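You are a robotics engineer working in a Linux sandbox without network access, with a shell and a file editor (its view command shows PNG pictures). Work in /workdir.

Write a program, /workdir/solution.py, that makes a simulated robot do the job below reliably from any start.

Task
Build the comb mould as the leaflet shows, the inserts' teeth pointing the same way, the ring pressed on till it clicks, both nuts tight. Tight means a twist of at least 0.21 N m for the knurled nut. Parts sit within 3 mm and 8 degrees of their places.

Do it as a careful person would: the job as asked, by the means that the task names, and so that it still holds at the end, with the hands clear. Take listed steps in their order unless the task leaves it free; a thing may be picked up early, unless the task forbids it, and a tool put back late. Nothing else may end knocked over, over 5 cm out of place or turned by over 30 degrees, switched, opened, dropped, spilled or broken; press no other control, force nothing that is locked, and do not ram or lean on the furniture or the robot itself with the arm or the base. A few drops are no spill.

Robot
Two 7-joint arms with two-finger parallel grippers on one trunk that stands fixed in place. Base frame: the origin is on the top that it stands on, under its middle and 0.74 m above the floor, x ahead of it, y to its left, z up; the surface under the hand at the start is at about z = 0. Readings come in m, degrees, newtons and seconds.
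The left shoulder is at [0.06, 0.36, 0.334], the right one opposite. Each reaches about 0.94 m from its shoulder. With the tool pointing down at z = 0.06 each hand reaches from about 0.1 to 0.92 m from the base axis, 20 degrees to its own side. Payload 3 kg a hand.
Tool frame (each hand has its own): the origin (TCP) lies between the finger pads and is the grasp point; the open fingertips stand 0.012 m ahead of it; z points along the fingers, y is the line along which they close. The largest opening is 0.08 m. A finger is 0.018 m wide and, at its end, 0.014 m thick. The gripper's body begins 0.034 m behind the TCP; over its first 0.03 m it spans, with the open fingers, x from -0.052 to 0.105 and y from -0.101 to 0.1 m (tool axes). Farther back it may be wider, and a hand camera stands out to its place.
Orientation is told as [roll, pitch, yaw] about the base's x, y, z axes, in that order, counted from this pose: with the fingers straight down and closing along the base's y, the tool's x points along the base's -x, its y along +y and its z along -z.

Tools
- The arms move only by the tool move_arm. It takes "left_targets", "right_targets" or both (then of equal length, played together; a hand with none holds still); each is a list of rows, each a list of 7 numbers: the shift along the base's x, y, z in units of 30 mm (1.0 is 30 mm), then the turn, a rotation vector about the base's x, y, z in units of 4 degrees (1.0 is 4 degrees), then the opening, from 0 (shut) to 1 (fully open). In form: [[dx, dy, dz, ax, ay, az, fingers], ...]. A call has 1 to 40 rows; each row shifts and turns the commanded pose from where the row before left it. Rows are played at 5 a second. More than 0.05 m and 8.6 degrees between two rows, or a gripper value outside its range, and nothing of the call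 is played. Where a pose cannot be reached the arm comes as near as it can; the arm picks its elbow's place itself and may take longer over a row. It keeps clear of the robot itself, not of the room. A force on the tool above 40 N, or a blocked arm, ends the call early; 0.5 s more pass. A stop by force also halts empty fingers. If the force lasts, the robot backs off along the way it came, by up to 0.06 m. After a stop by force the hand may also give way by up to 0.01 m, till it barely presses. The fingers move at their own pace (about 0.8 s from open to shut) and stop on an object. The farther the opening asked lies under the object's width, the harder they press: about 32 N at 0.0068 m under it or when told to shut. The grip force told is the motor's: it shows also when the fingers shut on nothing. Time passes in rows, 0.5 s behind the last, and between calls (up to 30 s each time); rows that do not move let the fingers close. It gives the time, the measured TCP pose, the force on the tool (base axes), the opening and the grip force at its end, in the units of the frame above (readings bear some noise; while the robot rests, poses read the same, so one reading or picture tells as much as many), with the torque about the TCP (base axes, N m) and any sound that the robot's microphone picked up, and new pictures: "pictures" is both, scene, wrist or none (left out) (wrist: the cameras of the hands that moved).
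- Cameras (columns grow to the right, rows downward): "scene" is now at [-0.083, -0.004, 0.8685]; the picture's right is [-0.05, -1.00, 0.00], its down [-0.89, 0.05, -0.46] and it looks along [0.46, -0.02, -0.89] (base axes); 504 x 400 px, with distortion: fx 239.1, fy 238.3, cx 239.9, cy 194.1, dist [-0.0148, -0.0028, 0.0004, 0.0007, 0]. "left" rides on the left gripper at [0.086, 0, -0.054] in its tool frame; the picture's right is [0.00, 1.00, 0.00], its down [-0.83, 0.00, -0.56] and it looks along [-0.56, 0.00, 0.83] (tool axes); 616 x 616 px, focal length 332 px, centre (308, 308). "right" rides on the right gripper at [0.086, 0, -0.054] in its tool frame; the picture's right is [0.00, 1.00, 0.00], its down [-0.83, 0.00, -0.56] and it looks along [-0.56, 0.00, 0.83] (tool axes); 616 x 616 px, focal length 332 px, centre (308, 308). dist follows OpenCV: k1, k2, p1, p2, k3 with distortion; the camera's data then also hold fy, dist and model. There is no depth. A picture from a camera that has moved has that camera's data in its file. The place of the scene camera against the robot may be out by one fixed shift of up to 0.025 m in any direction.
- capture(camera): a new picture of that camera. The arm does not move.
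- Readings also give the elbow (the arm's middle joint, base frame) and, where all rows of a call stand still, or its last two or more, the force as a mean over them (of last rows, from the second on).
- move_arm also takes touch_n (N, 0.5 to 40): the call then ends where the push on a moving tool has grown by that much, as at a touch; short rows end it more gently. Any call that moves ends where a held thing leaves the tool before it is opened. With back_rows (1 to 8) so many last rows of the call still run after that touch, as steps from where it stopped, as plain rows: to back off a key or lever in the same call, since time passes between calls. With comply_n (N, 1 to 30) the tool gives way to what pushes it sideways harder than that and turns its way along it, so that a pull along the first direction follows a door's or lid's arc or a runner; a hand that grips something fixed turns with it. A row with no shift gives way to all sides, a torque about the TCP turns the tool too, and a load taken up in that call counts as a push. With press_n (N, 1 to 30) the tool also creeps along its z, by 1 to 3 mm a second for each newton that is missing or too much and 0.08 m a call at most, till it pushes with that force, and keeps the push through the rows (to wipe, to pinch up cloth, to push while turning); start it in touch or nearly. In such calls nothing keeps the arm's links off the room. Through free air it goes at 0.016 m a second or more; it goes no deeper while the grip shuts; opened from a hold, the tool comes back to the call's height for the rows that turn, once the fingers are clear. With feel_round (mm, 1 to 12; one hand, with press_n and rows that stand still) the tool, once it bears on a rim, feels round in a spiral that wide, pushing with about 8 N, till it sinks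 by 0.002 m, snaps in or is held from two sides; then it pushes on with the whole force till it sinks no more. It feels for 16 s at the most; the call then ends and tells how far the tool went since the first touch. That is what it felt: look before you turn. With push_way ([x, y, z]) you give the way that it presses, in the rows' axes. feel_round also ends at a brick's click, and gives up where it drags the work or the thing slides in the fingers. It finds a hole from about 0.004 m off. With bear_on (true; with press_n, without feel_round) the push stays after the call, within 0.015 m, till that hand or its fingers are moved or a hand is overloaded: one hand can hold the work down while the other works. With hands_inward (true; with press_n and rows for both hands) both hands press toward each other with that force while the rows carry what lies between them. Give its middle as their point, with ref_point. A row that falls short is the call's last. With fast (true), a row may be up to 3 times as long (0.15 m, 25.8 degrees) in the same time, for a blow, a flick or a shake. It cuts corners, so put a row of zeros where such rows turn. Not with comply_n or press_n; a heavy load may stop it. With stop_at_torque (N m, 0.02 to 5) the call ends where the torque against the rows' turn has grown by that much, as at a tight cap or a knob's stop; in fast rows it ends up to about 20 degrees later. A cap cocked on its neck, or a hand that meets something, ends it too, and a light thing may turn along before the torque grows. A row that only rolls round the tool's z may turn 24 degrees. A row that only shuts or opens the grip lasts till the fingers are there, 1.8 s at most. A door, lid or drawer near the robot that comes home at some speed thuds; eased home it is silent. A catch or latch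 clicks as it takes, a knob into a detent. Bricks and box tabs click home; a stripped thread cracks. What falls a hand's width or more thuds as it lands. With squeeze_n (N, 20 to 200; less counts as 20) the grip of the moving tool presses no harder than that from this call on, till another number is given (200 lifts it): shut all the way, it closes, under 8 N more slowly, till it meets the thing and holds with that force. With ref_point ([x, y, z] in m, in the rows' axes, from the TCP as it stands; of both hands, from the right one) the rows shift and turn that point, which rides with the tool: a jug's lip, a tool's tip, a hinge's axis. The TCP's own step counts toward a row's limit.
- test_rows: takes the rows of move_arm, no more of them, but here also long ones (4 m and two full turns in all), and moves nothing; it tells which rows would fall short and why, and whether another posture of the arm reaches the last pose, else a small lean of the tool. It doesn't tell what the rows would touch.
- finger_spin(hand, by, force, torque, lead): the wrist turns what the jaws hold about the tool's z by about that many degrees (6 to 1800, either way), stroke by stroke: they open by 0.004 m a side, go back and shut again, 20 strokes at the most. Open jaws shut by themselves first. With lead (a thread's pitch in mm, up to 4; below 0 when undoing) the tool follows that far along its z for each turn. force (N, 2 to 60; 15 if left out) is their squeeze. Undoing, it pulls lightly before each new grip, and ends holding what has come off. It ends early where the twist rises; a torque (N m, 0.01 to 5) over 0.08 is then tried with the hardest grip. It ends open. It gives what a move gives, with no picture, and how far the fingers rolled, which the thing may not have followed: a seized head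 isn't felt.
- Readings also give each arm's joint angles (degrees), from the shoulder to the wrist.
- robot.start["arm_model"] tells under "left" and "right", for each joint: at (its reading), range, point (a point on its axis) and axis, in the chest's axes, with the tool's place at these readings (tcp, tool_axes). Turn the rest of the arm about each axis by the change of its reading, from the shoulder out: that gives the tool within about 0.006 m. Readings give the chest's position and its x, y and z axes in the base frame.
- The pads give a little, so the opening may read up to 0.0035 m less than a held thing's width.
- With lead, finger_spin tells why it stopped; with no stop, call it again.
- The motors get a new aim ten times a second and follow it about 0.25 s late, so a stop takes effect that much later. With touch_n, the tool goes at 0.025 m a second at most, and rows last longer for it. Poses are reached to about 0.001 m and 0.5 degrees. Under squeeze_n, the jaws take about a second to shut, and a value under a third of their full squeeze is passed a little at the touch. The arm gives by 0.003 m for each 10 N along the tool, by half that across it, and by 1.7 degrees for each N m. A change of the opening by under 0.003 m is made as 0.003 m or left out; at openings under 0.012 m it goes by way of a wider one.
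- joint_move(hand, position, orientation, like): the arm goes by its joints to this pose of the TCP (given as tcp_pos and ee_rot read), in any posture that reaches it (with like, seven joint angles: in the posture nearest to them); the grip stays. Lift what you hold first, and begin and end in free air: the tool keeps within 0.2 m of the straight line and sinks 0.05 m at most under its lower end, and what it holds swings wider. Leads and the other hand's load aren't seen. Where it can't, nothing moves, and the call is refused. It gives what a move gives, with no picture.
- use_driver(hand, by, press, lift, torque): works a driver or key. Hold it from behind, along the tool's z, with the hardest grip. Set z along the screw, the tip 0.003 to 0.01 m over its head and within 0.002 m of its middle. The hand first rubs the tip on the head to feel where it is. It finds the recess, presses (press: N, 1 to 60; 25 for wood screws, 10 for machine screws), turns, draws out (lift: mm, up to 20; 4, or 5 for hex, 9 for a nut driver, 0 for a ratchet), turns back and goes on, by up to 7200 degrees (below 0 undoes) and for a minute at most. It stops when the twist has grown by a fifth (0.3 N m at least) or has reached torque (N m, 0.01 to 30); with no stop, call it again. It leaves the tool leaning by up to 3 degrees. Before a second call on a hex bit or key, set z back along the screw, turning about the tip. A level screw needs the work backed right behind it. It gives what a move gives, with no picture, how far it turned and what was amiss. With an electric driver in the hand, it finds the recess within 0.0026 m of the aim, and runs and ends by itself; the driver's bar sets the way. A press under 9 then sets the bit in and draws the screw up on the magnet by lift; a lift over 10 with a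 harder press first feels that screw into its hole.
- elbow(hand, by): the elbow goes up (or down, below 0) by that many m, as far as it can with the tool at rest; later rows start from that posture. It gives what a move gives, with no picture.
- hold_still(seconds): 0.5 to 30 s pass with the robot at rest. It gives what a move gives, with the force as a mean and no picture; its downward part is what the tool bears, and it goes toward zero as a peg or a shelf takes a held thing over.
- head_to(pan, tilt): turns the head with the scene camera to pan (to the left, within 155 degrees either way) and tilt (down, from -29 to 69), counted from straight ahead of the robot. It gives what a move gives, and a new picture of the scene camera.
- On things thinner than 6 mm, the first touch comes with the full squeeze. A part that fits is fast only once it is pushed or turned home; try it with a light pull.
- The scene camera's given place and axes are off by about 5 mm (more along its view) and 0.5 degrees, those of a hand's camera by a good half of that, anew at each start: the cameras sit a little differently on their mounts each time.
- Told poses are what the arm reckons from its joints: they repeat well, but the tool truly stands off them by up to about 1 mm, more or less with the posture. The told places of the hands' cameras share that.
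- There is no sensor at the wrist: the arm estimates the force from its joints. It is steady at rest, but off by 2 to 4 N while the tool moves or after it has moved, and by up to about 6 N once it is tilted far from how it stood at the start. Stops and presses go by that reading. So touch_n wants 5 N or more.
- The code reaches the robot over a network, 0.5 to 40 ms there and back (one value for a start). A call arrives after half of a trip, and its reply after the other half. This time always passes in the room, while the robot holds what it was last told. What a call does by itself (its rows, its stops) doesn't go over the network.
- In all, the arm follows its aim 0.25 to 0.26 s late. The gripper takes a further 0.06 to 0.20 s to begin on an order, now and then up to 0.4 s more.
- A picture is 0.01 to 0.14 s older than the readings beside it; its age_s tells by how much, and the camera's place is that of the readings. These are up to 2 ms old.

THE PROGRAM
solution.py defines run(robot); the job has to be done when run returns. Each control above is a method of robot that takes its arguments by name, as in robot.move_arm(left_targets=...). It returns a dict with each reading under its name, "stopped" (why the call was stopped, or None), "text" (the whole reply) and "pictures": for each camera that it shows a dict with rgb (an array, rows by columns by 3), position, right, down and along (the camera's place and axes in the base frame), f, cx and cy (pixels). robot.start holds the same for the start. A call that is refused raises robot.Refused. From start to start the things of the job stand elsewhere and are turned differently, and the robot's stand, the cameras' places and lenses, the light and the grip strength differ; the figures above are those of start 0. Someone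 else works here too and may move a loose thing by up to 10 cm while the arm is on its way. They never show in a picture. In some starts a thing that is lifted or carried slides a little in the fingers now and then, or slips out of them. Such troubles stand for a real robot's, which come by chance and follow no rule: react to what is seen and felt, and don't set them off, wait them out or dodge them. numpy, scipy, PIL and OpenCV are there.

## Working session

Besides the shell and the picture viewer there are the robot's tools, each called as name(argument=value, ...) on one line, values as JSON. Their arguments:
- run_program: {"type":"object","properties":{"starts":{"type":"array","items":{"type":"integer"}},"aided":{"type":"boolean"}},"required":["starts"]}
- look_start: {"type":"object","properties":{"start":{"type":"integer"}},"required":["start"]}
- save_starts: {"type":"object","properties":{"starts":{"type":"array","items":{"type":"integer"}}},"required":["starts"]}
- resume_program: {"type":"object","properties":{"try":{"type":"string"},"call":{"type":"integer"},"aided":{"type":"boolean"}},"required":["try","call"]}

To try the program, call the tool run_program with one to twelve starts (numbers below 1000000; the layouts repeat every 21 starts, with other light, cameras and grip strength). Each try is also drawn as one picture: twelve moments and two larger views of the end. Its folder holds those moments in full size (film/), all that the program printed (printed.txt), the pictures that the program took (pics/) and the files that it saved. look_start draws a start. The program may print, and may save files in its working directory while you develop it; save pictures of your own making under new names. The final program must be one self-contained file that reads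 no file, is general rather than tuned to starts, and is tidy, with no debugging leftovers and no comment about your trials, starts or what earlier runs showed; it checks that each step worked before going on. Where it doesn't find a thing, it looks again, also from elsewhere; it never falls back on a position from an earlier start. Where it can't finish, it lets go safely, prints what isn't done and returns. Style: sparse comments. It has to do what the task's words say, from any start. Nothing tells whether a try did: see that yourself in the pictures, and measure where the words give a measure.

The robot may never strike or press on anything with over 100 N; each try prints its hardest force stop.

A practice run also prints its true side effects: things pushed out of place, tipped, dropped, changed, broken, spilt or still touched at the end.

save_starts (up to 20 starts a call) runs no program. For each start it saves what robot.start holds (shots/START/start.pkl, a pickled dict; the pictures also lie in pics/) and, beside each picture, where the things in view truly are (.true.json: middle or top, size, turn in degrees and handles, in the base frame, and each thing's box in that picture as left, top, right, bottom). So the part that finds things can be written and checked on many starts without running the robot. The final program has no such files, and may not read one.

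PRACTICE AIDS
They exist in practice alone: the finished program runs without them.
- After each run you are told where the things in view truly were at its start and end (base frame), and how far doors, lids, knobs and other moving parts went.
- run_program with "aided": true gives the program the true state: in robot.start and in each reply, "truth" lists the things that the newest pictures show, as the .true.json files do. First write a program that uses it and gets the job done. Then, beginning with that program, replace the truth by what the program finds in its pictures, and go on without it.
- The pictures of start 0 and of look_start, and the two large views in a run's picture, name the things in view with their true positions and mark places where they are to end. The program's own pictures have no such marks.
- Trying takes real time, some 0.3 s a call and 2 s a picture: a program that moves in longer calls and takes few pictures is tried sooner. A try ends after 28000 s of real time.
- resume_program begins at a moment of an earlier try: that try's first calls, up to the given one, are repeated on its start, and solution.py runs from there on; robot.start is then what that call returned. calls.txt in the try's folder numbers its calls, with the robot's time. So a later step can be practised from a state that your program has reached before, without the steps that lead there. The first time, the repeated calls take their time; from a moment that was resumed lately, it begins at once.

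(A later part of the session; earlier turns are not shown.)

```bash
cd /workdir && cat src/f_cell.py src/g_plan.py
```

```text
# ---------------------------------------------------------------- moving

PARTS = {"base": 1, "top": 1, "cavity": 1, "ejector": 1, "spacer": 2, "brass": 1, "copper": 1, "stand": 1,
         "ring": 1, "nut": 2, "spring": 2, "bush": 2, "sprue": 1}
HOVER, OVER_STUDS, FINGER_GAP, LET_GO = 0.045, 0.117, 0.012, 0.006


class Trouble(Exception):
    """Something went wrong that a fresh look and a new attempt may put right."""


class Arm:
    """One arm: tool is its measured pose, aim the commanded one, grip its load's pose in the tool frame."""

    def __init__(self, cell, name):
        self.cell, self.name, start = cell, name, cell.robot.start
        chest = shift(*start["chest position"])
        chest[:3, :3] = np.transpose(start["chest axes"])
        self.chain = Chain(start["arm_model"][name], chest)
        self.eye, self.bias, self.fingers, self.parked = Eye(), np.eye(4), 0.08, False
        self.load = self.grasp = self.grip = None
        self.read(start)
        self.aim = self.tool
        self.mount = inv(self.tool) @ View(start["pictures"][name], self.eye).told

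    def read(self, reply):
        self.tool = shift(*reply[f"{self.name}_tcp_pos"])
        self.tool[:3, :3] = Rotation.from_euler("xyz", reply[f"{self.name}_ee_rot"], degrees=True).as_matrix()
        self.tool = self.tool @ DOWN @ self.bias
        self.q = np.radians(reply[f"{self.name}_joint angles"])
        self.opening = reply[f"{self.name}_opening"]
        self.force = np.array(reply[f"{self.name}_force"])

    def call(self, control, aim=None, **arguments):
        reply = self.cell.call(control, **arguments)
        arrived = aim is not None and not reply["stopped"] and np.abs(aim - self.tool)[:3, 3].max() < 0.008
        self.aim = aim if arrived else self.tool
        if self.load:
            thing = self.load
            thing.pose = self.tool @ self.grip
            if "left the tool" in (reply["stopped"] or "") or self.opening < self.grasp.width - 0.005:
                self.load = None
                self.cell.lose(thing, "slipped out")
        return reply

    def boxes(self):
        held = [(self.grip @ shift(*b[:3]), b[3:]) for b in self.load.shape.boxes] if self.load else []
        return hand_boxes(max(self.opening, self.fingers)) + held

    def rows(self, rows, aim=None, **how):
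        targets = [[*map(float, row), self.fingers / 0.08] for row in rows]
        return self.call("move_arm", aim, **{f"{self.name}_targets": targets}, **how)

    def move(self, goal, pace=0.012, **how):
        """A straight line to the goal in rows of at most pace; tells whether it ran to its end."""
        step, swing = goal[:3, 3] - self.aim[:3, 3], np.degrees(rotvec_of(goal @ inv(self.aim)))
        count = min(int(max(np.linalg.norm(step) / pace, np.linalg.norm(swing) / 4)) + 1, 40)
        self.parked = False
        return not self.rows([np.r_[step / 0.03, swing / 4] / count] * count, goal, **how)["stopped"]

    def go(self, goal):
        if not self.move(goal):
            raise Trouble(f"the {self.name} arm was stopped")

    def rise(self):
        """Goes straight up till the hand and its load are above whatever they are among."""
        pose = self.load.pose if self.load else self.tool @ shift(z=0.015)
        free = OVER_STUDS if self.cell.over_mould(pose, 0.03) else HOVER
        if pose[2, 3] < free - 0.004:
            self.go(up(self.aim, free - pose[2, 3]))

    def set_fingers(self, opening):
        if opening != self.fingers:
            self.fingers = opening
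            self.rows(np.zeros((3, 6)), self.aim)

    def let_go(self):
        self.load = None
        self.set_fingers(min(self.grasp.width + LET_GO, 0.08))

    def swing(self, q):
        pose = self.chain.tool(q)[0]
        angles = Rotation.from_matrix((pose @ DOWN)[:3, :3]).as_euler("xyz", degrees=True)
        self.parked = False
        return self.call("joint_move", pose @ self.bias, hand=self.name, position=pose[:3, 3].tolist(),
                         orientation=angles.tolist(), like=np.degrees(q).tolist())

    def travel(self, q):
        space = self.cell.space(self)
        way = space.route(self.q, q, self.boxes(), 0.015, low=bool(self.load))
        if way is None:
            raise Trouble(f"no free way for the {self.name} arm")
        for posture in way:
            stopped = self.swing(posture)["stopped"]
            if stopped:
                raise Trouble(stopped)

    def park(self):
        if self.parked:
            return
        postures = np.radians([(swing, -lean, 0, 115, 0, 65 + lean, swing)
                               for lean in (40, 55) for swing in (0, -15, 15, -30, 30)])
        room = self.cell.space(self).room(postures, self.boxes())
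        self.travel(postures[np.minimum(room, 0.04).argmax()])
        self.parked = True

    def look(self):
        self.call("hold_still", self.aim, seconds=0.5)
        picture = self.cell.robot.capture(camera=self.name)["pictures"][self.name]
        view = View(picture, self.eye, self.mount, self.opening)
        if self.load:
            self.load.pose = view.tool @ self.grip
            view.blind += self.load.blocks()
        return view


class Cell:
    """The robot and what it knows of the bench."""

    def __init__(self, robot):
        self.robot, self.things, self.missing = robot, [], []
        self.tape = self.leaflet = self.base = None
        self.arms = [Arm(self, name) for name in HANDS]
        self.surveyed = False

    def call(self, control, **arguments):
        try:
            reply = getattr(self.robot, control)(**arguments)
        except self.robot.Refused as refusal:
            raise Trouble(f"{control} was refused: {refusal}") from refusal
        for arm in self.arms:
            arm.read(reply)
        return reply

    def other(self, arm):
        return self.arms[1 - self.arms.index(arm)]

    def space(self, arm, but=(), other_parked=False):
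        other = self.other(arm)
        cloud = [POST, other.chain.beads(PARK if other_parked else other.q), thing_beads(self.leaflet)]
        cloud += [thing_beads(t) for t in self.things if t is not arm.load and t not in but]
        solids = [planes @ inv(self.tape.pose) for planes in WALLS] + [EASEL @ inv(self.leaflet.pose)]
        return Space(arm.chain, solids, np.vstack(cloud), 0.0 if self.surveyed else 0.11)

    def scene_view(self):
        return View(self.robot.capture(camera="scene")["pictures"]["scene"], Eye())

    def find_room(self, scene, views):
        """Finds bench and leaflet in the scene picture and corrects them by the hands' views."""
        match, self.leaflet, bench = find_leaflet(scene, find_bench(scene)[1])
        self.tape = Thing("tape", bench, tape_shape())
        search(views, self.tape, 0.04, 2, [self.leaflet])
        self.leaflet.pose = self.tape.pose @ inv(bench) @ self.leaflet.pose
        search(views, self.leaflet, 0.03, 3)
        fit(views, [self.tape, self.leaflet], [self.leaflet])
        return match > 0.4

    def viewpoints(self, spots, height, sides=3):
        """For each arm, postures from which the spots are seen from several sides."""
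        low, high = spots.min(0) - height, spots.max(0) + height
        places = grid(span(low[0], high[0], height / 3), span(low[1], high[1], height / 3), np.arange(0, 360, 60))
        poses = placed(shift(z=height), places) @ DOWN
        cameras = poses @ self.arms[0].mount
        rays = (spots - cameras[:, None, :3, 3]) @ poses[:, :3, :3]
        slope = rays[..., :2] / rays[..., 2:]
        cover = (np.abs(slope[..., 0] + 0.36) < 0.44) & (np.abs(slope[..., 1]) < 0.62)
        away = cameras[:, None, :2, 3] - spots[:, :2]
        side = (np.arctan2(away[..., 1], away[..., 0]) / np.pi * 2 % 4).astype(int) % 4
        options = []
        for arm in self.arms:
            reach = np.linalg.norm(poses[:, :2, 3] - arm.chain.shoulder[:2], axis=1)
            own_side = poses[:, 1, 3] * np.sign(arm.chain.shoulder[1]) > -0.12
            ks = np.flatnonzero(cover.any(1) & own_side & (poses[:, 0, 3] > 0.16) & (reach > 0.3) & (reach < 0.8))
            q, valid = arm.chain.solve(poses[ks])
            space = self.space(arm, other_parked=True)
            options += [(k, arm, space, posture, 1 - 0.3 * reach[k]) for k, posture in zip(ks[valid], q[valid])]
        ks, ease = np.array([o[0] for o in options], int), np.array([o[4] for o in options])
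        worth, index, plan = np.ones((len(spots), 4)), np.arange(len(spots)), {arm: [] for arm in self.arms}
        while len(ks):
            gain = (cover[ks] * worth[index, side[ks]]).sum(1) * ease
            k, arm, space, posture, _ = options[gain.argmax()]
            if gain.max() < 0.3 ** (sides - 1) * min(len(spots), 30):
                break
            ease[gain.argmax()] = 0
            if space.room(posture, hand_boxes(0.08))[0] > 0.035:
                plan[arm].append(posture)
                worth[cover[k]] *= 0.3
                worth[index[cover[k]], side[k, cover[k]]] *= 0.3
        return plan

    def tour(self, spots, height, sides=3):
        views = []
        for arm, postures in self.viewpoints(spots, height, sides).items():
            if postures:
                self.other(arm).park()
                arm.set_fingers(0.08)
            while postures:
                nearest = np.argmin([np.abs((q - arm.q) * (1, 1, 1, 1, 1, 1, 0.4)).max() for q in postures])
                try:
                    arm.travel(postures.pop(nearest))
                    views.append(arm.look())
                except Trouble as trouble:
                    print("a view is left out:", trouble)
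        return views

    def bench_spots(self):
        spots = apply(self.tape.pose, grid(span(-0.55, 0.55, 0.04), span(-0.38, 0.34, 0.04), [0.0]))
        reach = np.min([np.linalg.norm(spots[:, :2] - arm.chain.shoulder[:2], axis=1) for arm in self.arms], 0)
        free = self.space(self.arms[0]).from_solids(spots[:, None]) > 0.01
        return spots[free & (spots[:, 0] > 0.02) & (reach > 0.11) & (reach < 0.93)]

    def obstacles(self):
        return [t for t in self.things if all(t is not arm.load for arm in self.arms)] + [self.leaflet]

    def face_base(self):
        """The base looks the same from both sides; its -y, where the teeth will point, is to face the robot."""
        self.base = next(thing for thing in self.things if thing.kind == "base")
        self.base.seated = True
        if self.base.pose[:2, 1] @ self.base.pose[:2, 3] < 0:
            self.base.pose = self.base.pose @ turn(z=180)

    def survey(self):
        """Looks the bench over, calibrates the hand cameras and finds the parts."""
        pictures = self.robot.start["pictures"]
        first = [View(pictures[arm.name], arm.eye, arm.mount) for arm in self.arms]
        for view in first:
            view.eye.sight([view])
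        self.find_room(View(pictures["scene"], Eye()), first)
        spots = self.bench_spots()
        views = first + self.tour(spots, 0.24)
        eyes = [arm.eye for arm in self.arms]
        for eye in eyes:
            eye.sight([v for v in views if v.eye is eye])
        fit(views, [self.tape, self.leaflet], [self.leaflet], eyes=eyes)
        for kind, count in PARTS.items():
            self.things += recognise(views, kind, spots.min(0)[:2], spots.max(0)[:2], self.obstacles(), count)
        for thing in self.things:
            thing.pose = flat(thing.pose)
        fit(views, self.things + [self.tape], self.obstacles(), eyes=eyes)
        for arm in self.arms:
            arm.bias = shift(*finger_offset([v for v in views if v.eye is arm.eye]))
            arm.mount, arm.tool, arm.aim = inv(arm.bias) @ arm.mount, arm.tool @ arm.bias, arm.aim @ arm.bias
        self.face_base()
        self.surveyed = True

    def over_mould(self, pose, margin=0.0):
        return self.base and (np.abs((inv(self.base.pose) @ pose)[:2, 3]) < self.base.shape.size[:2] / 2 + margin).all()

    def lose(self, thing, how):
        self.things.remove(thing)
        self.missing.append(thing)
        raise Trouble(f"the {thing.kind} {how}")

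    def find_missing(self):
        """Looks for each lost part around its last place, then over the whole bench."""
        while self.missing:
            lost, spots = self.missing[0], self.bench_spots()
            for reach, height in ((0.13, 0.2), (2.0, 0.22)):
                near = spots[np.linalg.norm(spots[:, :2] - lost.pose[:2, 3], axis=1) < reach]
                views = self.tour(near, height)
                found = recognise(views, lost.kind, near.min(0)[:2], near.max(0)[:2], self.obstacles())
                if found:
                    break
            else:
                raise Trouble(f"the {lost.kind} can't be found")
            self.things += found
            self.missing.pop(0)


# ---------------------------------------------------------------- choosing grasps

# How high over a part's foot the fingertips take it, in mm.
TIPS = {"spacer": 17, "ejector": 4, "spring": 11, "cavity": 3, "brass": 8.5, "copper": 8.5, "bush": 3,
        "top": 4, "sprue": 11.5, "ring": 3, "nut": 5}

# The tool's pose in the part's frame when shut, and how far to the side of that the open hand comes down.
Grasp = namedtuple("Grasp", "arm tool width side cost")


def lowest(boxes, tool):
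    return min(apply(tool @ T, CORNERS * half)[:, 2].min() for T, half in boxes)


def leaning(tilt):
    """The tool leaning about the line along which it closes, with its lowest corner at z = 0."""
    tool = turn(y=tilt) @ DOWN
    return up(tool, -lowest(hand_boxes(0.0)[:1], tool))


def grasps_for(arms, thing, fetching):
    """Grasps with which the part can be stood upright; for fetching they may lean and lie off its middle."""
    size, upright = thing.extent, thing.stance is UPRIGHT
    tips, yaws = TIPS[thing.kind] * MM, range(0, 360, 15) if thing.spins else (0, 180)
    tilts, offsets, sides = (0,), (0, 0.12, -0.12) if thing.kind == "ejector" else (0,), (0,)
    if fetching:
        tips = np.clip(size[2] - 11 * MM, 2 * MM, tips) if upright else 2 * MM
        yaws = yaws if thing.spins else (0, 90, 180, 270)
        tilts, offsets, sides = (0, 15, -15, 25, -25, 35, -35, 45, 55), (0, 0.12, -0.12, 0.24, -0.24), (0, 9, -9)
    elif thing.kind == "spacer":
        yaws, tilts, offsets = (90, 270), (0, 28), (0, 0.24)
    body, grasps = apply(inv(thing.footing), thing_beads(thing)[:, :3]), []
    for yaw, tilt, offset in itertools.product(yaws, tilts, (0,) if thing.spins else offsets):
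        length, width = size[:2] if thing.spins or yaw % 180 == 0 else size[1::-1]
        tool = turn(z=yaw) @ shift(offset * length, 0, tips) @ leaning(tilt)
        boxes, held = hand_boxes(width), inv(thing.stance) @ tool
        if width < 0.06 and min(lowest(boxes, tool), lowest(boxes, held)) > 1.5 * MM and all(
                box_distance((tool @ T)[None], half, body).min() > 2 * MM for T, half in boxes[4:]):
            cost = abs(tilt) / (40 if tilt > 0 else 25) + abs(offset) * length / 0.03
            grasps += [Grasp(arm, held, width, side * MM, cost + abs(side) / 5) for arm in arms for side in sides]
    return grasps


def pushes_for(arms, thing, heading):
    """Poses of the nearly shut hand just behind the part, for a push along the heading."""
    size, pushes = thing.extent, []
    length = size[0] if thing.spins or heading % 180 == 0 else size[1]
    for yaw, tilt in itertools.product((0, 90, 180, 270), (0, 15, -15, 25, -25, 35, 45)):
        tool = up(turn(z=yaw) @ leaning(tilt), 3 * MM)
        corners = np.vstack([apply(tool @ T, CORNERS * half) for T, half in hand_boxes(FINGER_GAP)])
        front = corners[corners[:, 2] < size[2] + 5 * MM, 0].max()
        tool = inv(thing.stance) @ turn(z=heading) @ shift(-length / 2 - front - 3 * MM) @ tool
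        pushes += [Grasp(arm, tool, 0.0, 0.0, abs(tilt) / 40 + yaw % 180 / 90) for arm in arms if front < 0.03]
    return pushes


def opening_for(grasp):
    return min(grasp.width + FINGER_GAP + 2 * abs(grasp.side), 0.08)


def rise_at(cell, pose):
    """How far above this place a part is free to travel."""
    return OVER_STUDS - pose[2, 3] if cell.over_mould(pose) else HOVER


class Visits:
    """What it costs to bring a hand down to each place with each grasp: guessed first, worked out on demand.

    With most_drop the part is set down, and may be let go that far above the place; without, it is picked up.
    """

    def __init__(self, cell, thing, places, grasps, most_drop=None):
        self.picking, self.most_drop = most_drop is None, most_drop or 0.0
        self.rise = rise_at(cell, places.reshape(-1, 4, 4)[0])
        self.spaces = {arm: cell.space(arm, but=[thing], other_parked=True) for arm in cell.arms}
        tools = places[..., None, :, :] @ np.array([g.tool @ shift(y=g.side * self.picking) for g in grasps])
        labels = [(cell.arms.index(g.arm), g.width, g.side, g.cost) for g in grasps]
        keys = np.concatenate([tools.reshape(*tools.shape[:-2], 16), np.broadcast_to(labels, (*tools.shape[:-2], 4))], -1)
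        _, first, index = np.unique(keys.reshape(-1, 20).round(5) + 0.0, axis=0, return_index=True, return_inverse=True)
        self.index, self.tools = index.reshape(tools.shape[:-2]), tools.reshape(-1, 4, 4)[first]
        self.grasps = [grasps[k % len(grasps)] for k in first]
        self.cost, self.drop = np.full(len(first), np.inf), np.full(len(first), np.nan)
        self.q = np.zeros((2, len(first), 7))
        for arm in {g.arm for g in grasps}:
            ks = np.flatnonzero([g.arm is arm for g in self.grasps])
            self.q[0, ks], high = arm.chain.solve(up(self.tools[ks], self.rise))
            self.q[1, ks], low = arm.chain.solve(self.tools[ks], self.q[0, ks])
            q = self.q[:, ks]
            play = np.minimum(q - arm.chain.low, arm.chain.high - q).min((0, 2))
            valid = high & low & (np.abs(q[0] - q[1]).max(1) < 1.2)
            self.cost[ks[valid]] = 0.03 / (play[valid] + 0.03) + 1.0
        if self.picking:
            self.cost += [g.cost + 0.2 * g.arm.parked for g in self.grasps]

    def refine(self, k):
        """Puts the room around hand and arm into a guessed cost; tells whether that was still to do."""
        if not np.isnan(self.drop[k]):
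            return False
        grasp = self.grasps[k]
        space, boxes = self.spaces[grasp.arm], hand_boxes(opening_for(grasp) if self.picking else grasp.width + LET_GO)
        heights = np.r_[span(0, self.most_drop, 0.002), span(self.most_drop, self.rise, 0.012)]
        poses = np.array([up(self.tools[k], h) for h in heights])
        pads = boxes[:2] + hand_boxes(grasp.width)[:2] * bool(grasp.side)
        room = np.minimum(space.hand_room(poses, pads, floor=False), space.hand_room(poses, boxes[2:]))
        room = np.minimum.accumulate(room[::-1])[::-1]
        costs = np.where((room > 1.4 * MM) & (heights <= self.most_drop), 0.005 / np.maximum(room, MM) + heights / 0.006, np.inf)
        links = space.link_room(space.chain.frames(self.q[:, k])).min() if costs.min() < np.inf else 0.0
        self.cost[k] += costs.min() + 0.015 / links - 1.0 if links > 0.003 else np.inf
        self.drop[k] = heights[costs.argmin()]
        return True


def cheapest_way(*tables, extra=0.0):
    """The cost and the index of the cheapest combination of visits, or None."""
    while True:
        total = sum(table.cost[table.index] for table in tables) + extra
        best = np.unravel_index(total.argmin(), total.shape)
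        if total[best] == np.inf:
            return None
        if not any(table.refine(np.broadcast_to(table.index, total.shape)[best]) for table in tables):
            return total[best], best


def spun(poses, period, step=30):
    """The poses, each turned in all the ways that leave a part of that period looking the same."""
    return np.array([pose @ turn(z=yaw) for pose in poses for yaw in np.arange(0, 360, period or step)])


def free_spots(cell, thing, count=8):
    """Places on the bench, well apart, where the part can be set down; and what speaks against each."""
    spots = cell.bench_spots()
    space = cell.space(cell.arms[0], but=[thing], other_parked=True)
    cloud = np.vstack([space.cloud, cell.arms[0].chain.pedestal])
    cloud = cloud[cloud[:, 2] < 0.12]
    room = np.min(np.linalg.norm(spots[:, None, :2] - cloud[:, :2], axis=2) - cloud[:, 3], 1)
    room = np.minimum(room, space.from_solids(spots[:, None])) - np.hypot(*thing.shape.size[:2]) / 2
    inner = (np.abs(apply(inv(cell.tape.pose), spots)[:, :2]) < (0.42, 0.24)).all(1)
    way = sum(np.linalg.norm(spots - pose[:3, 3], axis=1) for pose in (thing.pose, cell.base.pose))
    awkward = np.linalg.norm(spots[:, :2] - (0.48, 0), axis=1)
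    cost = np.where(inner & (room > 0.01), 0.04 / np.clip(room, 0.01, 0.08) + 2 * way + 4 * awkward, np.inf)
    chosen = []
    for k in np.argsort(cost)[:np.isfinite(cost).sum()]:
        if len(chosen) < count and all(np.linalg.norm(spots[k] - spots[j]) > 0.09 for j in chosen):
            chosen.append(k)
    return [shift(*spots[k, :2]) for k in chosen], cost[chosen]
```

```bash
cd /workdir && cat src/h_work.py src/i_do.py exp/debug.py tools/show.py tools/resume.py tools/build.py tools/dev.py
```

```text
# ---------------------------------------------------------------- the steps of the leaflet

# In mm: the seat on the part that carries it, the way from first contact down to it, the most it may slide alone.
Step = namedtuple("Step", "kind host x z lead drop")
STEPS = [
    Step("spacer", "base", -STUD, 16, 81, 18), Step("spacer", "base", STUD, 16, 81, 18),
    Step("ejector", "base", 0, 16, 9, 4),
    Step("spring", "ejector", -RETURN_PIN, 10, 29, 20), Step("spring", "ejector", RETURN_PIN, 10, 29, 20),
    Step("cavity", "base", 0, 48, 49, 0),
    Step("brass", "cavity", -25.2, 10, 6, 0), Step("copper", "cavity", 25.2, 10, 6, 0),
    Step("bush", "base", -STUD, 64, 33, 0), Step("bush", "base", STUD, 64, 33, 0),
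    Step("top", "base", 0, 64, 33, 0),
    Step("sprue", "top", 0, 11, 9, 0),
    Step("ring", "sprue", 0, 9, 14, 0),
    Step("nut", "base", -STUD, 84, 13, 0), Step("nut", "base", STUD, 84, 13, 0),
]
DEAR = 12.0

# The yaw is the part's turn on its seat, the drop how far above the seat the hand lets go.
Plan = namedtuple("Plan", "cost thing grasp yaw drop")


def seat_of(cell, step):
    host = next(thing for thing in cell.things if thing.kind == step.host and thing.seated)
    place = inv(cell.base.pose) @ host.pose
    return cell.base.pose @ planar(*place[:2, 3], wrap(yaw_of(place), 180), host.pose[2, 3] - cell.base.pose[2, 3]) \
        @ shift(step.x * MM, 0, step.z * MM)


def seat_visits(cell, thing, step, grasps):
    seats = spun([seat_of(cell, step)], thing.shape.period, 15)
    return seats, Visits(cell, thing, seats, grasps, step.drop * MM)


def direct_plan(cell, thing, step, held=None):
    """How to bring the part to its seat with one grasp: any good one, or the one it is held with."""
    if thing.stance is not UPRIGHT:
        return None
    grasps = [held] if held else grasps_for(cell.arms, thing, False)
    seats, put = seat_visits(cell, thing, step, grasps)
    way = cheapest_way(put) if held else cheapest_way(put, Visits(cell, thing, thing.pose, grasps))
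    if way is None:
        return None
    cost, (s, g) = way
    return Plan(cost, thing, grasps[g], yaw_of(inv(seats[0]) @ seats[s]), put.drop[put.index[s, g]])


def fetch_plan(cell, thing):
    """How to get hold of the part at all, to set it down somewhere handier."""
    grasps = grasps_for(cell.arms, thing, True)
    way = cheapest_way(Visits(cell, thing, thing.pose, grasps)) if grasps else None
    return way and Plan(way[0], thing, grasps[way[1][0]], None, None)


def resting_place(cell, thing, held, step):
    """Where to stand the held part on the bench so that one grasp takes it from there to its seat."""
    spots, costs = free_spots(cell, thing)
    places = spun(spots, 0)[:, None]
    extra = np.repeat(costs, len(places) // len(spots))[:, None, None]
    put = Visits(cell, thing, places, [held], 0.0)
    grasps = grasps_for(cell.arms, Thing(thing.kind, UPRIGHT), False)
    onward = Visits(cell, thing, places, grasps), seat_visits(cell, thing, step, grasps)[1]
    way = cheapest_way(put, *onward, extra=extra) or cheapest_way(put, extra=extra)
    if way is None:
        raise Trouble(f"no free place for the {thing.kind}")
    return places[way[1][0], 0]


def shove_plan(cell, thing):
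    """A push that brings a part which no grasp can reach to where one can: the hand's pose and the part's way."""
    start, options = thing.pose, []
    space = cell.space(cell.arms[0], but=[thing], other_parked=True)
    body = [(shift(*b[:3]), b[3:]) for b in thing.shape.boxes]
    for heading, length in itertools.product(range(0, 360, 30 if thing.spins else 90), (0.02, 0.035, 0.07)):
        way = (thing.footing @ turn(z=heading))[:3, 0] * length
        poses = np.array([shift(*part) @ start for part in span(way / 4, way, 0.01)])
        pushes = pushes_for(cell.arms, thing, heading)
        if space.hand_room(poses, body, floor=False).min() > 0.004:
            found = cheapest_way(Visits(cell, thing, start, pushes), Visits(cell, thing, poses[-1], pushes))
            thing.pose = poses[-1]
            fetch = found and fetch_plan(cell, thing)
            thing.pose = start
            if fetch:
                options.append((found[0] + fetch.cost + 10 * length, pushes[found[1][0]], way))
    if not options:
        raise Trouble(f"no hand can get at the {thing.kind}")
    return min(options, key=lambda option: option[0])[1:]


# ---------------------------------------------------------------- handling parts

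CLOSE_UP = (8, 6, 4, 3, 2, 2)


def glances(cell, arm, pose, offsets=()):
    """Views from the reachable offsets (towards the camera, sideways, up) and at last from the tool pose itself."""
    q, valid = arm.chain.solve(pose[None])
    if not valid[0]:
        raise Trouble("out of reach")
    postures = [q[0]]
    if len(offsets):
        poses = np.array([shift(*offset) @ pose for offset in apply(turn(z=yaw_of(pose)), np.array(offsets))])
        aside, valid = arm.chain.solve(poses, q[0])
        postures = [*aside[valid & (cell.space(arm).room(aside, arm.boxes()) > 0.012)], q[0]]
    views = []
    for posture in postures:
        arm.travel(posture)
        views.append(arm.look())
    return views


def reach_for(cell, thing, grasp):
    """Measures the part from close by and brings the open fingers down around it."""
    arm, planned, rise = grasp.arm, thing.pose, rise_at(cell, thing.pose)
    local = grasp.tool @ shift(y=grasp.side)
    cell.other(arm).park()
    arm.set_fingers(opening_for(grasp))
    views = glances(cell, arm, up(planned @ local, rise), [(-0.06, 0, 0.04)])
    search(views, thing, 0.01, 12, cell.obstacles())
    if confirm(views, thing, cell.obstacles(), spread=sigma(5, 0.7, 0.1, 5), reaches=CLOSE_UP) < FOUND:
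        thing.pose = planned
        cell.lose(thing, "isn't where it was")
    thing.level()
    if np.abs(apply(thing.pose @ local, CORNERS * 0.05) - apply(planned @ local, CORNERS * 0.05)).max() > 0.005:
        raise Trouble(f"the {thing.kind} has moved a little")
    arm.go(up(thing.pose @ local, rise - 0.005))
    if not arm.move(thing.pose @ local, pace=0.005, touch_n=10):
        cell.lose(thing, "or something near it was in the fingers' way")


def take(cell, thing, grasp):
    arm = grasp.arm
    reach_for(cell, thing, grasp)
    arm.set_fingers(0.0)
    if abs(arm.opening - grasp.width) > 0.004:
        arm.set_fingers(opening_for(grasp))
        cell.lose(thing, "didn't come between the fingers")
    along, _, deep = (inv(arm.tool) @ thing.pose @ grasp.tool)[:3, 3]
    arm.load, arm.grip = thing, shift(along, 0, deep) @ inv(grasp.tool)
    arm.grasp = grasp._replace(tool=inv(arm.grip), side=0.0)
    arm.rise()


def shove(cell, thing):
    push, way = shove_plan(cell, thing)
    reach_for(cell, thing, push)
    arm, begin = push.arm, push.arm.tool
    arm.move(shift(*way) @ arm.aim, pace=0.004, touch_n=15)
    back = shift(*-0.004 * unit(way))
    thing.pose = back @ shift(*(arm.tool - begin)[:3, 3] * (1, 1, 0)) @ thing.pose
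    arm.go(back @ arm.aim)
    arm.rise()


SLIDES = grid(np.arange(-12, 12.1, 0.5), np.arange(-6, 12.1, 1.0), np.arange(-15, 15.1, 2.5))
SLIDE_POSES = np.array([shift(x * MM, 0, z * MM) @ turn(y=pitch) for x, z, pitch in SLIDES])


def check_grip(cell, arm, view):
    """Measures how the load sits between the fingers; tells whether it has slid."""
    thing, view = arm.load, copy.copy(view)
    thing.pose, view.blind = view.tool @ inv(arm.grasp.tool), view.blind[:5]
    size = np.linalg.norm(SLIDES * (1, 1, 0.5), axis=1)
    poses = view.tool @ SLIDE_POSES @ inv(arm.grasp.tool)
    scores = edge_scores([view], thing, poses, cell.obstacles()) - 0.004 * size - 0.08 * (size > 1.6)
    slid = size[scores.argmax()] > 1.6
    spread = np.r_[0.7 * MM, 0.3 * MM, 0.4 * MM, np.radians([0.3, 1.0, 0.3])]
    if slid:
        thing.pose, spread = poses[scores.argmax()], spread * (3, 1, 3, 1, 3, 1)
    rating = confirm([view], thing, cell.obstacles(), spread=spread, axes=view.tool, reaches=CLOSE_UP[2:])
    arm.grip = inv(view.tool) @ thing.pose
    note("grip %.2f" % rating, SLIDES[scores.argmax()] if slid else "", arm.grip @ arm.grasp.tool, inv(arm.aim) @ arm.tool)
    if slid:
        arm.grasp = arm.grasp._replace(tool=inv(arm.grip))
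    return slid


def put_down(cell, arm, step):
    """Stands the load on a free spot of the bench."""
    thing = arm.load
    place = resting_place(cell, thing, arm.grasp, step)
    check_grip(cell, arm, glances(cell, arm, up(place, HOVER) @ arm.grasp.tool)[-1])
    arm.go(up(place, HOVER - 0.005) @ inv(arm.grip))
    if arm.move(up(place, 0.006) @ inv(arm.grip), pace=0.005, touch_n=10):
        arm.move(up(place, -0.003) @ inv(arm.grip), pace=0.0015, touch_n=6)
    note("put down", thing.pose[2, 3] * 1e3)
    if thing.pose[2, 3] > 0.008:
        raise Trouble("something lies on the free spot")
    arm.let_go()
    thing.pose, thing.stance = flat(thing.pose), UPRIGHT
    arm.rise()


def measure_mould(cell, views, step):
    """Brings the base, all that sits on it, and the part that carries the next one up to date."""
    base, before = cell.base, cell.base.pose
    base.pose = flat(before)
    search(views, base, 0.004, 2, cell.obstacles())
    rating = confirm(views, base, cell.obstacles(), spread=sigma(3, 0.5, 0.1, 2), reaches=CLOSE_UP)
    base.level()
    note("base %.2f" % rating, inv(before) @ base.pose)
    for thing in cell.things:
        if thing.seated and thing is not base:
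            thing.pose = base.pose @ inv(before) @ thing.pose
            if thing.kind == step.host:
                rating = confirm(views, thing, cell.obstacles(), spread=sigma(0.7, 0.3, 0.1, 1), reaches=CLOSE_UP[2:])
                note("host %.2f" % rating, inv(base.pose) @ thing.pose)


def bring_over(cell, plan, step):
    """Carries the load to just above its first contact; gives the plan, made anew if the load has slid."""
    arm, thing = plan.grasp.arm, plan.thing
    offsets = [(0, 0.11, 0.07), (0, -0.11, 0.07)] if thing.shape.size[0] > 0.09 else [(-0.07, 0.03, 0.01)]
    over = OVER_STUDS - seat_of(cell, step)[2, 3]
    views = glances(cell, arm, tool_over_seat(cell, plan, step, over), offsets)
    for height in (over, (step.lead + 5) * MM):
        if height < over:
            arm.go(tool_over_seat(cell, plan, step, over))
            arm.go(tool_over_seat(cell, plan, step, height))
            views.append(arm.look())
        measure_mould(cell, views, step)
        if check_grip(cell, arm, views[-1]):
            plan = direct_plan(cell, thing, step, arm.grasp)
            if plan is None:
                raise Trouble(f"the {thing.kind} has slid too far in the fingers")
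            arm.rise()
            return bring_over(cell, plan, step)
    return plan


def tool_over_seat(cell, plan, step, height):
    return up(seat_of(cell, step) @ turn(z=plan.yaw), height) @ inv(plan.grasp.arm.grip)


def lower_in(cell, plan, step, depth):
    """Lowers the load to that height above its seat, feeling round wherever it bears on a rim."""
    arm, seat = plan.grasp.arm, seat_of(cell, step)
    arm.go(tool_over_seat(cell, plan, step, (step.lead + 3) * MM))
    for _ in range(4):
        arm.move(up(arm.aim, seat[2, 3] + (depth or -2 * MM) - plan.thing.pose[2, 3]), pace=0.002, touch_n=8)
        note("down", (inv(seat) @ plan.thing.pose)[:3, 3] * 1e3, arm.force)
        if plan.thing.pose[2, 3] - seat[2, 3] < depth + 2.2 * MM:
            return
        reply = arm.rows(np.zeros((5, 6)), press_n=10, feel_round=3, push_way=[0, 0, -1])
        note("felt", (inv(seat) @ plan.thing.pose)[:3, 3] * 1e3, (reply["stopped"] or "")[28:60])
        if plan.thing.pose[2, 3] - seat[2, 3] < depth + 2.2 * MM:
            return
    raise Trouble(f"the {step.kind} doesn't go down to its seat")


def check_seat(cell, arm, thing, step, yaw):
    """Looks at the part that was just let go, and tells whether it sits."""
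    views = [arm.look(), *glances(cell, arm, arm.aim, [(-0.03, 0.05, 0.02), (-0.03, -0.05, 0.02)])[:-1]]
    measure_mould(cell, views, step)
    seat = seat_of(cell, step) @ turn(z=yaw)
    poses = np.array([up(seat, height * MM) for height in span(-1, step.lead + 2, 0.5)])
    thing.pose = seat
    thing.pose = poses[edge_scores(views, thing, poses, cell.obstacles()).argmax()]
    rating = confirm(views, thing, cell.obstacles(), spread=sigma(1, 1, 2, 3), reaches=CLOSE_UP)
    error = inv(seat) @ thing.pose
    note("SEAT %.2f" % rating, error)
    if rating < 0.8 * FOUND:
        cell.lose(thing, "isn't on its seat")
    thing.seated = bool(error[2, 3] < 2 * MM and tilt_of(error) < 3)
    return thing.seated


def set_in(cell, plan, step):
    arm, thing = plan.grasp.arm, plan.thing
    plan = bring_over(cell, plan, step)
    if step.kind == "ring":
        lower_in(cell, plan, step, 0.006)
        checkpoint(cell, step)
        for force in (12, 20, 30):
            reply = arm.rows(np.zeros((12, 6)), press_n=force)
            note(force, thing.pose[2, 3], [l for l in reply["text"].split("\n") if not l.startswith(("left", "right", "chest"))])
    elif step.kind == "nut":
        arm.move(tool_over_seat(cell, plan, step, 0.005), pace=0.0015, touch_n=6)
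        note("nut on", thing.pose[2, 3])
        checkpoint(cell, step)
        arm.load = None
        for _ in range(3):
            reply = arm.call("finger_spin", hand=arm.name, by=1800, force=20, torque=0.3, lead=1.25)
            note((arm.tool @ arm.grip)[2, 3], [l for l in reply["text"].split("\n") if not l.startswith(("left", "right", "chest"))])
    else:
        lower_in(cell, plan, step, plan.drop)
    arm.let_go()
    arm.rise()
    return check_seat(cell, arm, thing, step, plan.yaw)


def advance(cell, step):
    """Makes one move towards the step; tells whether the step is done."""
    for arm in cell.arms:
        arm.rise()
        if arm.load:
            put_down(cell, arm, step)
    cell.find_missing()
    checkpoint(cell, step)
    loose = [thing for thing in cell.things if thing.kind == step.kind and not thing.seated]
    if not loose:
        raise Trouble(f"no {step.kind} was found")
    direct = min(filter(None, (direct_plan(cell, thing, step) for thing in loose)), key=lambda p: p.cost, default=None)
    fetch = None
    if direct is None or direct.cost > DEAR:
        fetch = min(filter(None, (fetch_plan(cell, thing) for thing in loose)), key=lambda p: p.cost, default=None)
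    plan = fetch or direct
    note("==", step.kind, "shove" if plan is None else ("fetch" if fetch else "direct", plan.grasp.arm.name, round(float(plan.cost), 1), plan.drop))
    if plan is None:
        shove(cell, loose[0])
        return False
    take(cell, plan.thing, plan.grasp)
    return not fetch and set_in(cell, plan, step)


def run(robot):
    cell = Cell(robot)
    cell.survey()
    build(cell, STEPS)


def build(cell, steps):
    for step in steps:
        for _ in range(8):
            try:
                if advance(cell, step):
                    break
            except Trouble as trouble:
                print(f"{step.kind}: {trouble}")
        else:
            print("not done:", step.kind)
            break
    for arm in cell.arms:
        arm.rise()
        arm.park()


import pickle,time,os,traceback,base64
np.set_printoptions(precision=1,suppress=True,linewidth=170)
_CROPS=[]; _LOG=[]; _NOTES=[]; _N=[0]; _STATES={}; _ON=[False]
def _fmt(x):
    if isinstance(x,np.ndarray) and x.shape==(4,4): return '(%.1f %.1f %.1f|%.1f %.1f %.1f)'%(*x[:3,3]*1e3,*np.degrees(rotvec_of(x)))
    return '%.3g'%x if isinstance(x,float) else str(x)
def note(*a): _NOTES.append('%d '%_N[0]+' '.join(map(_fmt,a)))
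_print=print
def print(*a): note('PRINT',*a); _print(_N[0],*a)
def checkpoint(cell,step):
    T=cell.things+cell.missing; idx=lambda t:None if t is None else [x is t for x in T].index(True)
    _STATES[_N[0]]=dict(step=STEPS.index(step),things=[(t.kind,t.pose,None if t.stance is UPRIGHT else t.stance,t.seated,any(t is m for m in cell.missing)) for t in T],
        tape=cell.tape.pose,leaflet=cell.leaflet.pose,model=cell.robot.start['arm_model'],
        arms=[dict(error=a.eye.error,sighted=a.eye.sighted,load=idx(a.load),grasp=a.grasp and tuple(a.grasp)[1:],
                   own={k:getattr(a,k) for k in ('bias','fingers','parked','aim','mount','grip')}) for a in cell.arms])
    note('checkpoint',step.kind)
def _restore(robot,S):
    robot.start=dict(robot.start,arm_model=S['model'])
    pic=dict(right=[1,0,0],down=[0,1,0],along=[0,0,1],position=[0,0,0],f=1,cx=1,cy=1,rgb=np.zeros((4,4,3)))
    robot.start['pictures']=dict(left=pic,right=pic); c=Cell(robot); T=[]
    c.tape=Thing('tape',S['tape'],tape_shape()); c.leaflet=Thing('leaflet',S['leaflet'],leaflet_shape()); c.surveyed=True
    for k,p,st,se,m in S['things']:
        t=Thing(k,p,stance=UPRIGHT if st is None else st); t.seated=se; T.append(t); (c.missing if m else c.things).append(t)
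        if k=='base': c.base=t
    for a,d in zip(c.arms,S['arms']):
        a.eye.error,a.eye.sighted=d['error'],d['sighted']; a.__dict__.update(d['own']); a.read(robot.start)
        a.load=None if d['load'] is None else T[d['load']]; a.grasp=d['grasp'] and Grasp(a,*d['grasp'])
    _ON[0]=True
    return c
def _overlay(view,t,others,size=250):
    uv=np.clip(view.project(apply(t.pose,t.shape.rows[:,:3])),0,615); c=(uv.max(0)+uv.min(0))/2
    r=np.ptp(uv,axis=0).max()/2+22; s=size/2/r
    M=np.array([[-s,0,size/2+s*c[0]],[0,-s,size/2+s*c[1]]])
    im=cv2.warpAffine(view.rgb,M,(size,size),flags=cv2.INTER_CUBIC); im=(255*(im/255.)**.65).astype('u1')
    for q in view.project(apply(t.pose,outline(view,t,others)[0]))@M[:,:2].T+M[:,2]: cv2.circle(im,tuple((q*16).astype(int)),9,(255,0,255),-1,cv2.LINE_AA,4)
    return im
_confirm=confirm
def _pack(v): return dict(call=getattr(v,'call',0),told=v.told,mount=v.mount,blind=v.blind,error=v.eye.error.copy(),focal=v.focal,middle=v.middle)
def confirm(views,thing,others,**how):
    before=thing.pose.copy(); r=_confirm(views,thing,others,**how)
    if _ON[0]:
        _LOG.append(dict(call=_N[0],kind=thing.kind,stance=thing.stance,before=before,after=thing.pose.copy(),rating=r,how=how,views=[_pack(v) for v in views],others=[(o.kind,o.pose.copy()) for o in others if o is not thing]))
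        if 'spread' in how and 'axes' not in how and how['spread'][0]>.004: note('see',thing.kind,'%.2f'%r,thing.pose[:3,3]*1e3)
    return r
_look=Arm.look
def _lk(self):
    v=_look(self); v.call=_N[0]; return v
Arm.look=_lk
_survey=Cell.survey
def _sv(self):
    _survey(self); _ON[0]=True; note('found',len(self.things),[(a.eye.error[:3]*1e3,a.bias[:3,3]*1e3) for a in self.arms])
Cell.survey=_sv
class _Count:
    def __init__(s,r): s._r=r; s.start=r.start; s.Refused=r.Refused
    def __getattr__(s,k):
        f=getattr(s._r,k)
        def g(**a):
            _N[0]+=1; r=f(**a)
            if r.get('stopped') and not ('touch_n' in a or 'press_n' in a): note('stopped',k,r['stopped'][:150])
            extra=[l for l in r.get('text','').split('\n') if 'sound' in l or 'heard' in l]
            if extra: note('SOUND',extra)
            return r
        return g
_run=run
_RESUME=None
def _experiment(cell,S): build(cell,STEPS[S['step']:])
def run(robot):
    t=time.time(); robot=_Count(robot)
    try:
        if _RESUME:
            _N[0],S=pickle.loads(base64.b64decode(_RESUME)); _experiment(_restore(robot,S),S)
        else: _run(robot)
    except Exception: print(traceback.format_exc()[-700:])
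    pickle.dump((_LOG,_STATES),open('log.pkl','wb')); open('notes.txt','w').write('\n'.join(_NOTES)+'\n'); _print('real s',round(time.time()-t))
from dev import *
def load(run):
    run=glob.glob('/workdir/runs/'+run+'*')[0]; L,S=pickle.load(open(run+'/log.pkl','rb')); return run,L,S
def pic_of(run,call):
    off=0
    if os.path.exists(run+'/offset'): off=int(open(run+'/offset').read())
    f=glob.glob(run+'/pics/%03d_[lr]*.png'%(call-off)); return cv2.imread(f[0])[...,::-1]
def view_of(run,d):
    e=Eye(); e.error=d['error'].copy(); e.sighted=e.error.copy(); t=d['told']
    v=View(dict(right=t[:3,0],down=t[:3,1],along=t[:3,2],position=t[:3,3],f=d['focal'][0],fy=d['focal'][1],cx=d['middle'][0]+.5,cy=d['middle'][1]+.5,rgb=pic_of(run,d['call'])),e,d['mount'])
    v.blind=d['blind']; v.call=d['call']; return v
def entry(run,e):
    O=[Thing(k,p,leaflet_shape() if k=='leaflet' else None) for k,p in e['others']]
    st=e['stance']; return [view_of(run,d) for d in e['views']],Thing(e['kind'],e['after'].copy(),stance=UPRIGHT if np.allclose(st,UPRIGHT) else st),O
def sheet(ims,name='a',cols=4):
    ims=list(ims); ims+=[ims[0]*0]*(-len(ims)%cols if len(ims)>cols else 0)
    cv2.imwrite('/workdir/v/%s.jpg'%name,np.vstack([np.hstack(ims[i:i+cols]) for i in range(0,len(ims),cols)])[...,::-1],[1,90])
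if __name__=='__main__':
    run,L,S=load(sys.argv[1]); ims=[]
    for a in sys.argv[2:]:
        c,k,*o=a.split(':'); e=[e for e in L if e['call']==int(c) and e['kind']==k][-1]
        V,t,O=entry(run,e)
        if 'b' in o: t.pose=e['before']
        for v in V if 'a' in o else V[-1:]:
            im=overlay(v,[t],400,others=O); cv2.putText(im,'%s %.2f'%(a,e['rating']),(3,16),0,.55,(255,255,0),2); ims.append(im)
    sheet(ims)
# resume.py RUN CALL [extra.py]: builds solution.py that continues from a checkpoint
import sys,pickle,base64,subprocess,glob
run,call=glob.glob('/workdir/runs/'+sys.argv[1]+'*')[0],int(sys.argv[2])
S=pickle.load(open(run+'/log.pkl','rb'))[1][call]
subprocess.run(['python','/workdir/tools/build.py','/workdir/exp/debug.py'])
with open('/workdir/solution.py','a') as f:
    f.write('\n_RESUME=%r\n'%base64.b64encode(pickle.dumps((call,S))).decode())
    for e in sys.argv[3:]: f.write(open(e).read())
print(run.split('/')[-1],call)
import glob,sys
src=''.join(open(f).read() for f in sorted(glob.glob('/workdir/src/*.py')))
for extra in sys.argv[1:]: src+='\n\n'+open(extra).read()
open('/workdir/solution.py','w').write(src)
print(src.count('\n'),'lines')
import sys,glob,pickle,time,os
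sys.path.insert(0,'/workdir/tools')
src=''.join(open(f).read() for f in sorted(glob.glob('/workdir/src/*.py')))
open('/tmp/_sol.py','w').write(src); sys.path.insert(0,'/tmp')
from _sol import *
from rect import save
from truth import truth
np.set_printoptions(precision=2,suppress=True,linewidth=170)
KIND={'mould base':'base','ejector plate':'ejector','spacer block':'spacer','return spring':'spring','cavity plate':'cavity','brass comb insert':'brass','copper comb insert':'copper','guide bush':'bush','top plate':'top','sprue bush':'sprue','locating ring':'ring','knurled nut':'nut','bush stand':'stand'}
def true_things(tr): return [Thing(KIND[t['name']],planar(*t['centre'][:2],t['yaw'],t['foot_top_z'][0])) for t in tr if t['name'] in KIND]
MOUNT0=np.eye(4); MOUNT0[:3,:3]=Rotation.from_matrix(np.array([[0,1,0],[-.8271,0,-.562],[-.562,0,.8271]]).T).as_matrix(); MOUNT0[:3,3]=[.086,0,-.054]
def overlay(view,things,size=440,centre=None,r=None,others=None,gam=.7):
    t=centre or things[0]
    uv=view.project(apply(t.pose,t.shape.rows[:,:3])); uv=np.clip(uv,0,615); c=(uv.max(0)+uv.min(0))/2
    r=r or np.ptp(uv,axis=0).max()/2+10; s=size/2/r
    M=np.array([[-s,0,size/2+s*c[0]],[0,-s,size/2+s*c[1]]])
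    im=cv2.warpAffine(view.rgb,M,(size,size),flags=cv2.INTER_CUBIC); im=(255*(im/255.)**gam).astype('u1')
    for th in things:
        p,_,_=outline(view,th,things if others is None else others)
        for q in view.project(apply(th.pose,p))@M[:,:2].T+M[:,2]: cv2.circle(im,tuple((q*16).astype(int)),14,(255,0,255),-1,cv2.LINE_AA,4)
    return im
def load_survey(f):
    start,data=pickle.load(open(f,'rb'))
    class R: pass
    R.start=start; c=Cell(R); arms={a.name:a for a in c.arms}; V=[]; T={}
    for t in start.get('truth',[]): T[(t['name'],tuple(t['centre']))]=t
    for cam,p,tr in data:
        for t in tr or []: T[(t['name'],tuple(t['centre']))]=t
        if cam=='scene': continue
        p['rgb']=cv2.imdecode(p['rgb'],1); V.append(View(p,arms[cam].eye,arms[cam].mount))
    V0=[View(start['pictures'][a.name],a.eye,a.mount) for a in c.arms]
    for v in V0: v.eye.sight([v]+[w for w in V if w.eye is v.eye])
    c.find_room(View(start['pictures']['scene'],Eye()),V0)
    return c,V0+V,true_things(list(T.values()))
def residuals(V,things,others,reach=3):
    """per edge group: outward shift, dz (mm) from all views"""
    acc={}
    for th in things:
        rows=th.shape.rows; P=rows[:,:3]
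        brk=np.r_[True,(np.linalg.norm(np.diff(P,axis=0),axis=1)>max(th.shape.step,3)*1.2e-3)|((rows[1:,3:6]*rows[:-1,3:6]).sum(1)<.8)|(np.abs(np.diff(rows[:,6:9],axis=0)).sum(1)>.8)]
        idx=np.flatnonzero(brk).tolist()+[len(P)]
        for a,b in zip(idx,idx[1:]):
            g=copy.copy(th); g.shape=copy.copy(th.shape); g.shape.rows=r=rows[a:b]; c=r[:,:3].mean(0)
            circ=r[0,3:6]@r[-1,3:6]<.9999 or np.linalg.norm(r[:,3:6].mean(0))<.5
            name=('circ d%.1f'%(2e3*np.linalg.norm(r[0,:3]-c)) if circ else 'rod r%.1f'%(1e3*r[0,9]) if r[0,9] else 'line')+' '+str(np.round(c*1e3,1)+0)
            for v in V:
                p,t,w=outline(v,g,[o for o in others if o is not th])
                if len(p)<3: continue
                uv,n=image_edges(v,th.pose,p,t); off,clear,br=find_edges(v,uv,n,reach)
                out=np.cross(t,(0,0,1.)) if not r[0,9] else unit((p-c)*(1,1,0))
                if not circ and not r[0,9]: out=out*np.sign(out@c+1e-9)[:,None]
                J=np.column_stack([((v.project(apply(th.pose,p+d*1e-3))-uv)*n).sum(1) for d in (out,np.array([0,0,1.]))]+[br])
                acc.setdefault((th.kind,name),[]).append(np.column_stack([J,off,clear**2/(clear**2+.16)]))
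    for k,a in acc.items():
        a=np.vstack(a); x=np.zeros(3)
        for i in range(6):
            w=a[:,4]/(1+((a[:,3]-a[:,:3]@x)/(1.5 if i<3 else .7))**2)**2
            x=np.linalg.solve(a[:,:3].T@(a[:,:3]*w[:,None])+np.diag([.3,.3,30]),a[:,:3].T@(w*a[:,3]))
        print(k[0],k[1],'out %.2f dz %.2f glare %.2f  n %d in %.2f'%(*x,len(a),w.mean()))
```

```bash
cd /workdir && ls runs; ls runs/014_start4; ls runs/014_start4/pics | head -30; ls runs/014_start4/pics | wc -l; head -90 runs/014_start4/calls.txt | cut -c1-150
```

```text
003_start15
004_start2
005_start2
006_start2
007_start0
008_start2
009_start0
009_start13
010_start12
011_start12
012_start12
013_start12
014_start4
calls.txt
film
film.png
log.pkl
notes.txt
pics
printed.txt
solution.py
000_left.json
000_left.png
000_right.json
000_right.png
000_scene.json
000_scene.png
005_left.json
005_left.png
009_left.json
009_left.png
013_left.json
013_left.png
016_left.json
016_left.png
020_left.json
020_left.png
023_left.json
023_left.png
027_left.json
027_left.png
030_left.json
030_left.png
035_right.json
035_right.png
039_right.json
039_right.png
042_right.json
042_right.png
046_right.json
046_right.png
398
1 8.2 s joint_move
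2 9.8 s joint_move
3 10.8 s hold_still
4 10.8 s capture
5 13.4 s joint_move
6 14.4 s hold_still
7 14.4 s capture
8 17.9 s joint_move
9 18.9 s hold_still
10 18.9 s capture
11 21.1 s joint_move
12 22.1 s hold_still
13 22.1 s capture
14 24.8 s joint_move
15 25.8 s hold_still
16 25.8 s capture
17 27.6 s joint_move
18 28.6 s hold_still
19 28.7 s capture
20 34.2 s joint_move
21 35.2 s hold_still
22 35.3 s capture
23 36.5 s joint_move
24 37.5 s hold_still
25 37.5 s capture
26 40.6 s joint_move
27 43.0 s joint_move
28 44.0 s hold_still
29 44.0 s capture
30 46.6 s joint_move
31 47.6 s hold_still
32 47.6 s capture
33 49.6 s joint_move
34 50.6 s hold_still
35 50.6 s capture
36 54.3 s joint_move
37 55.3 s hold_still
38 55.3 s capture
39 58.3 s joint_move
40 59.3 s hold_still
41 59.3 s capture
42 61.4 s joint_move
43 62.4 s hold_still
44 62.5 s capture
45 63.9 s joint_move
46 65.0 s hold_still
47 65.0 s capture
48 66.5 s joint_move
49 67.5 s hold_still
50 67.5 s capture
51 69.3 s joint_move
52 70.3 s hold_still
53 70.3 s capture
54 72.2 s joint_move
55 73.2 s hold_still
56 73.2 s capture
57 77.6 s joint_move
58 78.6 s hold_still
59 78.6 s capture
60 106.2 s move_arm
61 108.6 s joint_move
62 109.6 s hold_still
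63 109.6 s capture
64 110.8 s joint_move
65 111.9 s hold_still
66 111.9 s capture
67 112.9 s move_arm
68 115.0 s move_arm
69 116.3 s move_arm
70 117.6 s move_arm
71 121.5 s joint_move
72 122.5 s hold_still
73 122.5 s capture
74 123.5 s move_arm
75 124.5 s move_arm
76 125.5 s hold_still
77 125.5 s capture
78 126.6 s move_arm
79 135.1 s move_arm
80 136.4 s move_arm
81 138.3 s move_arm
82 139.3 s hold_still
83 139.3 s capture
84 140.8 s joint_move
85 141.8 s hold_still
86 141.8 s capture
87 143.2 s joint_move
88 144.2 s hold_still
89 144.2 s capture
90 145.9 s joint_move
```

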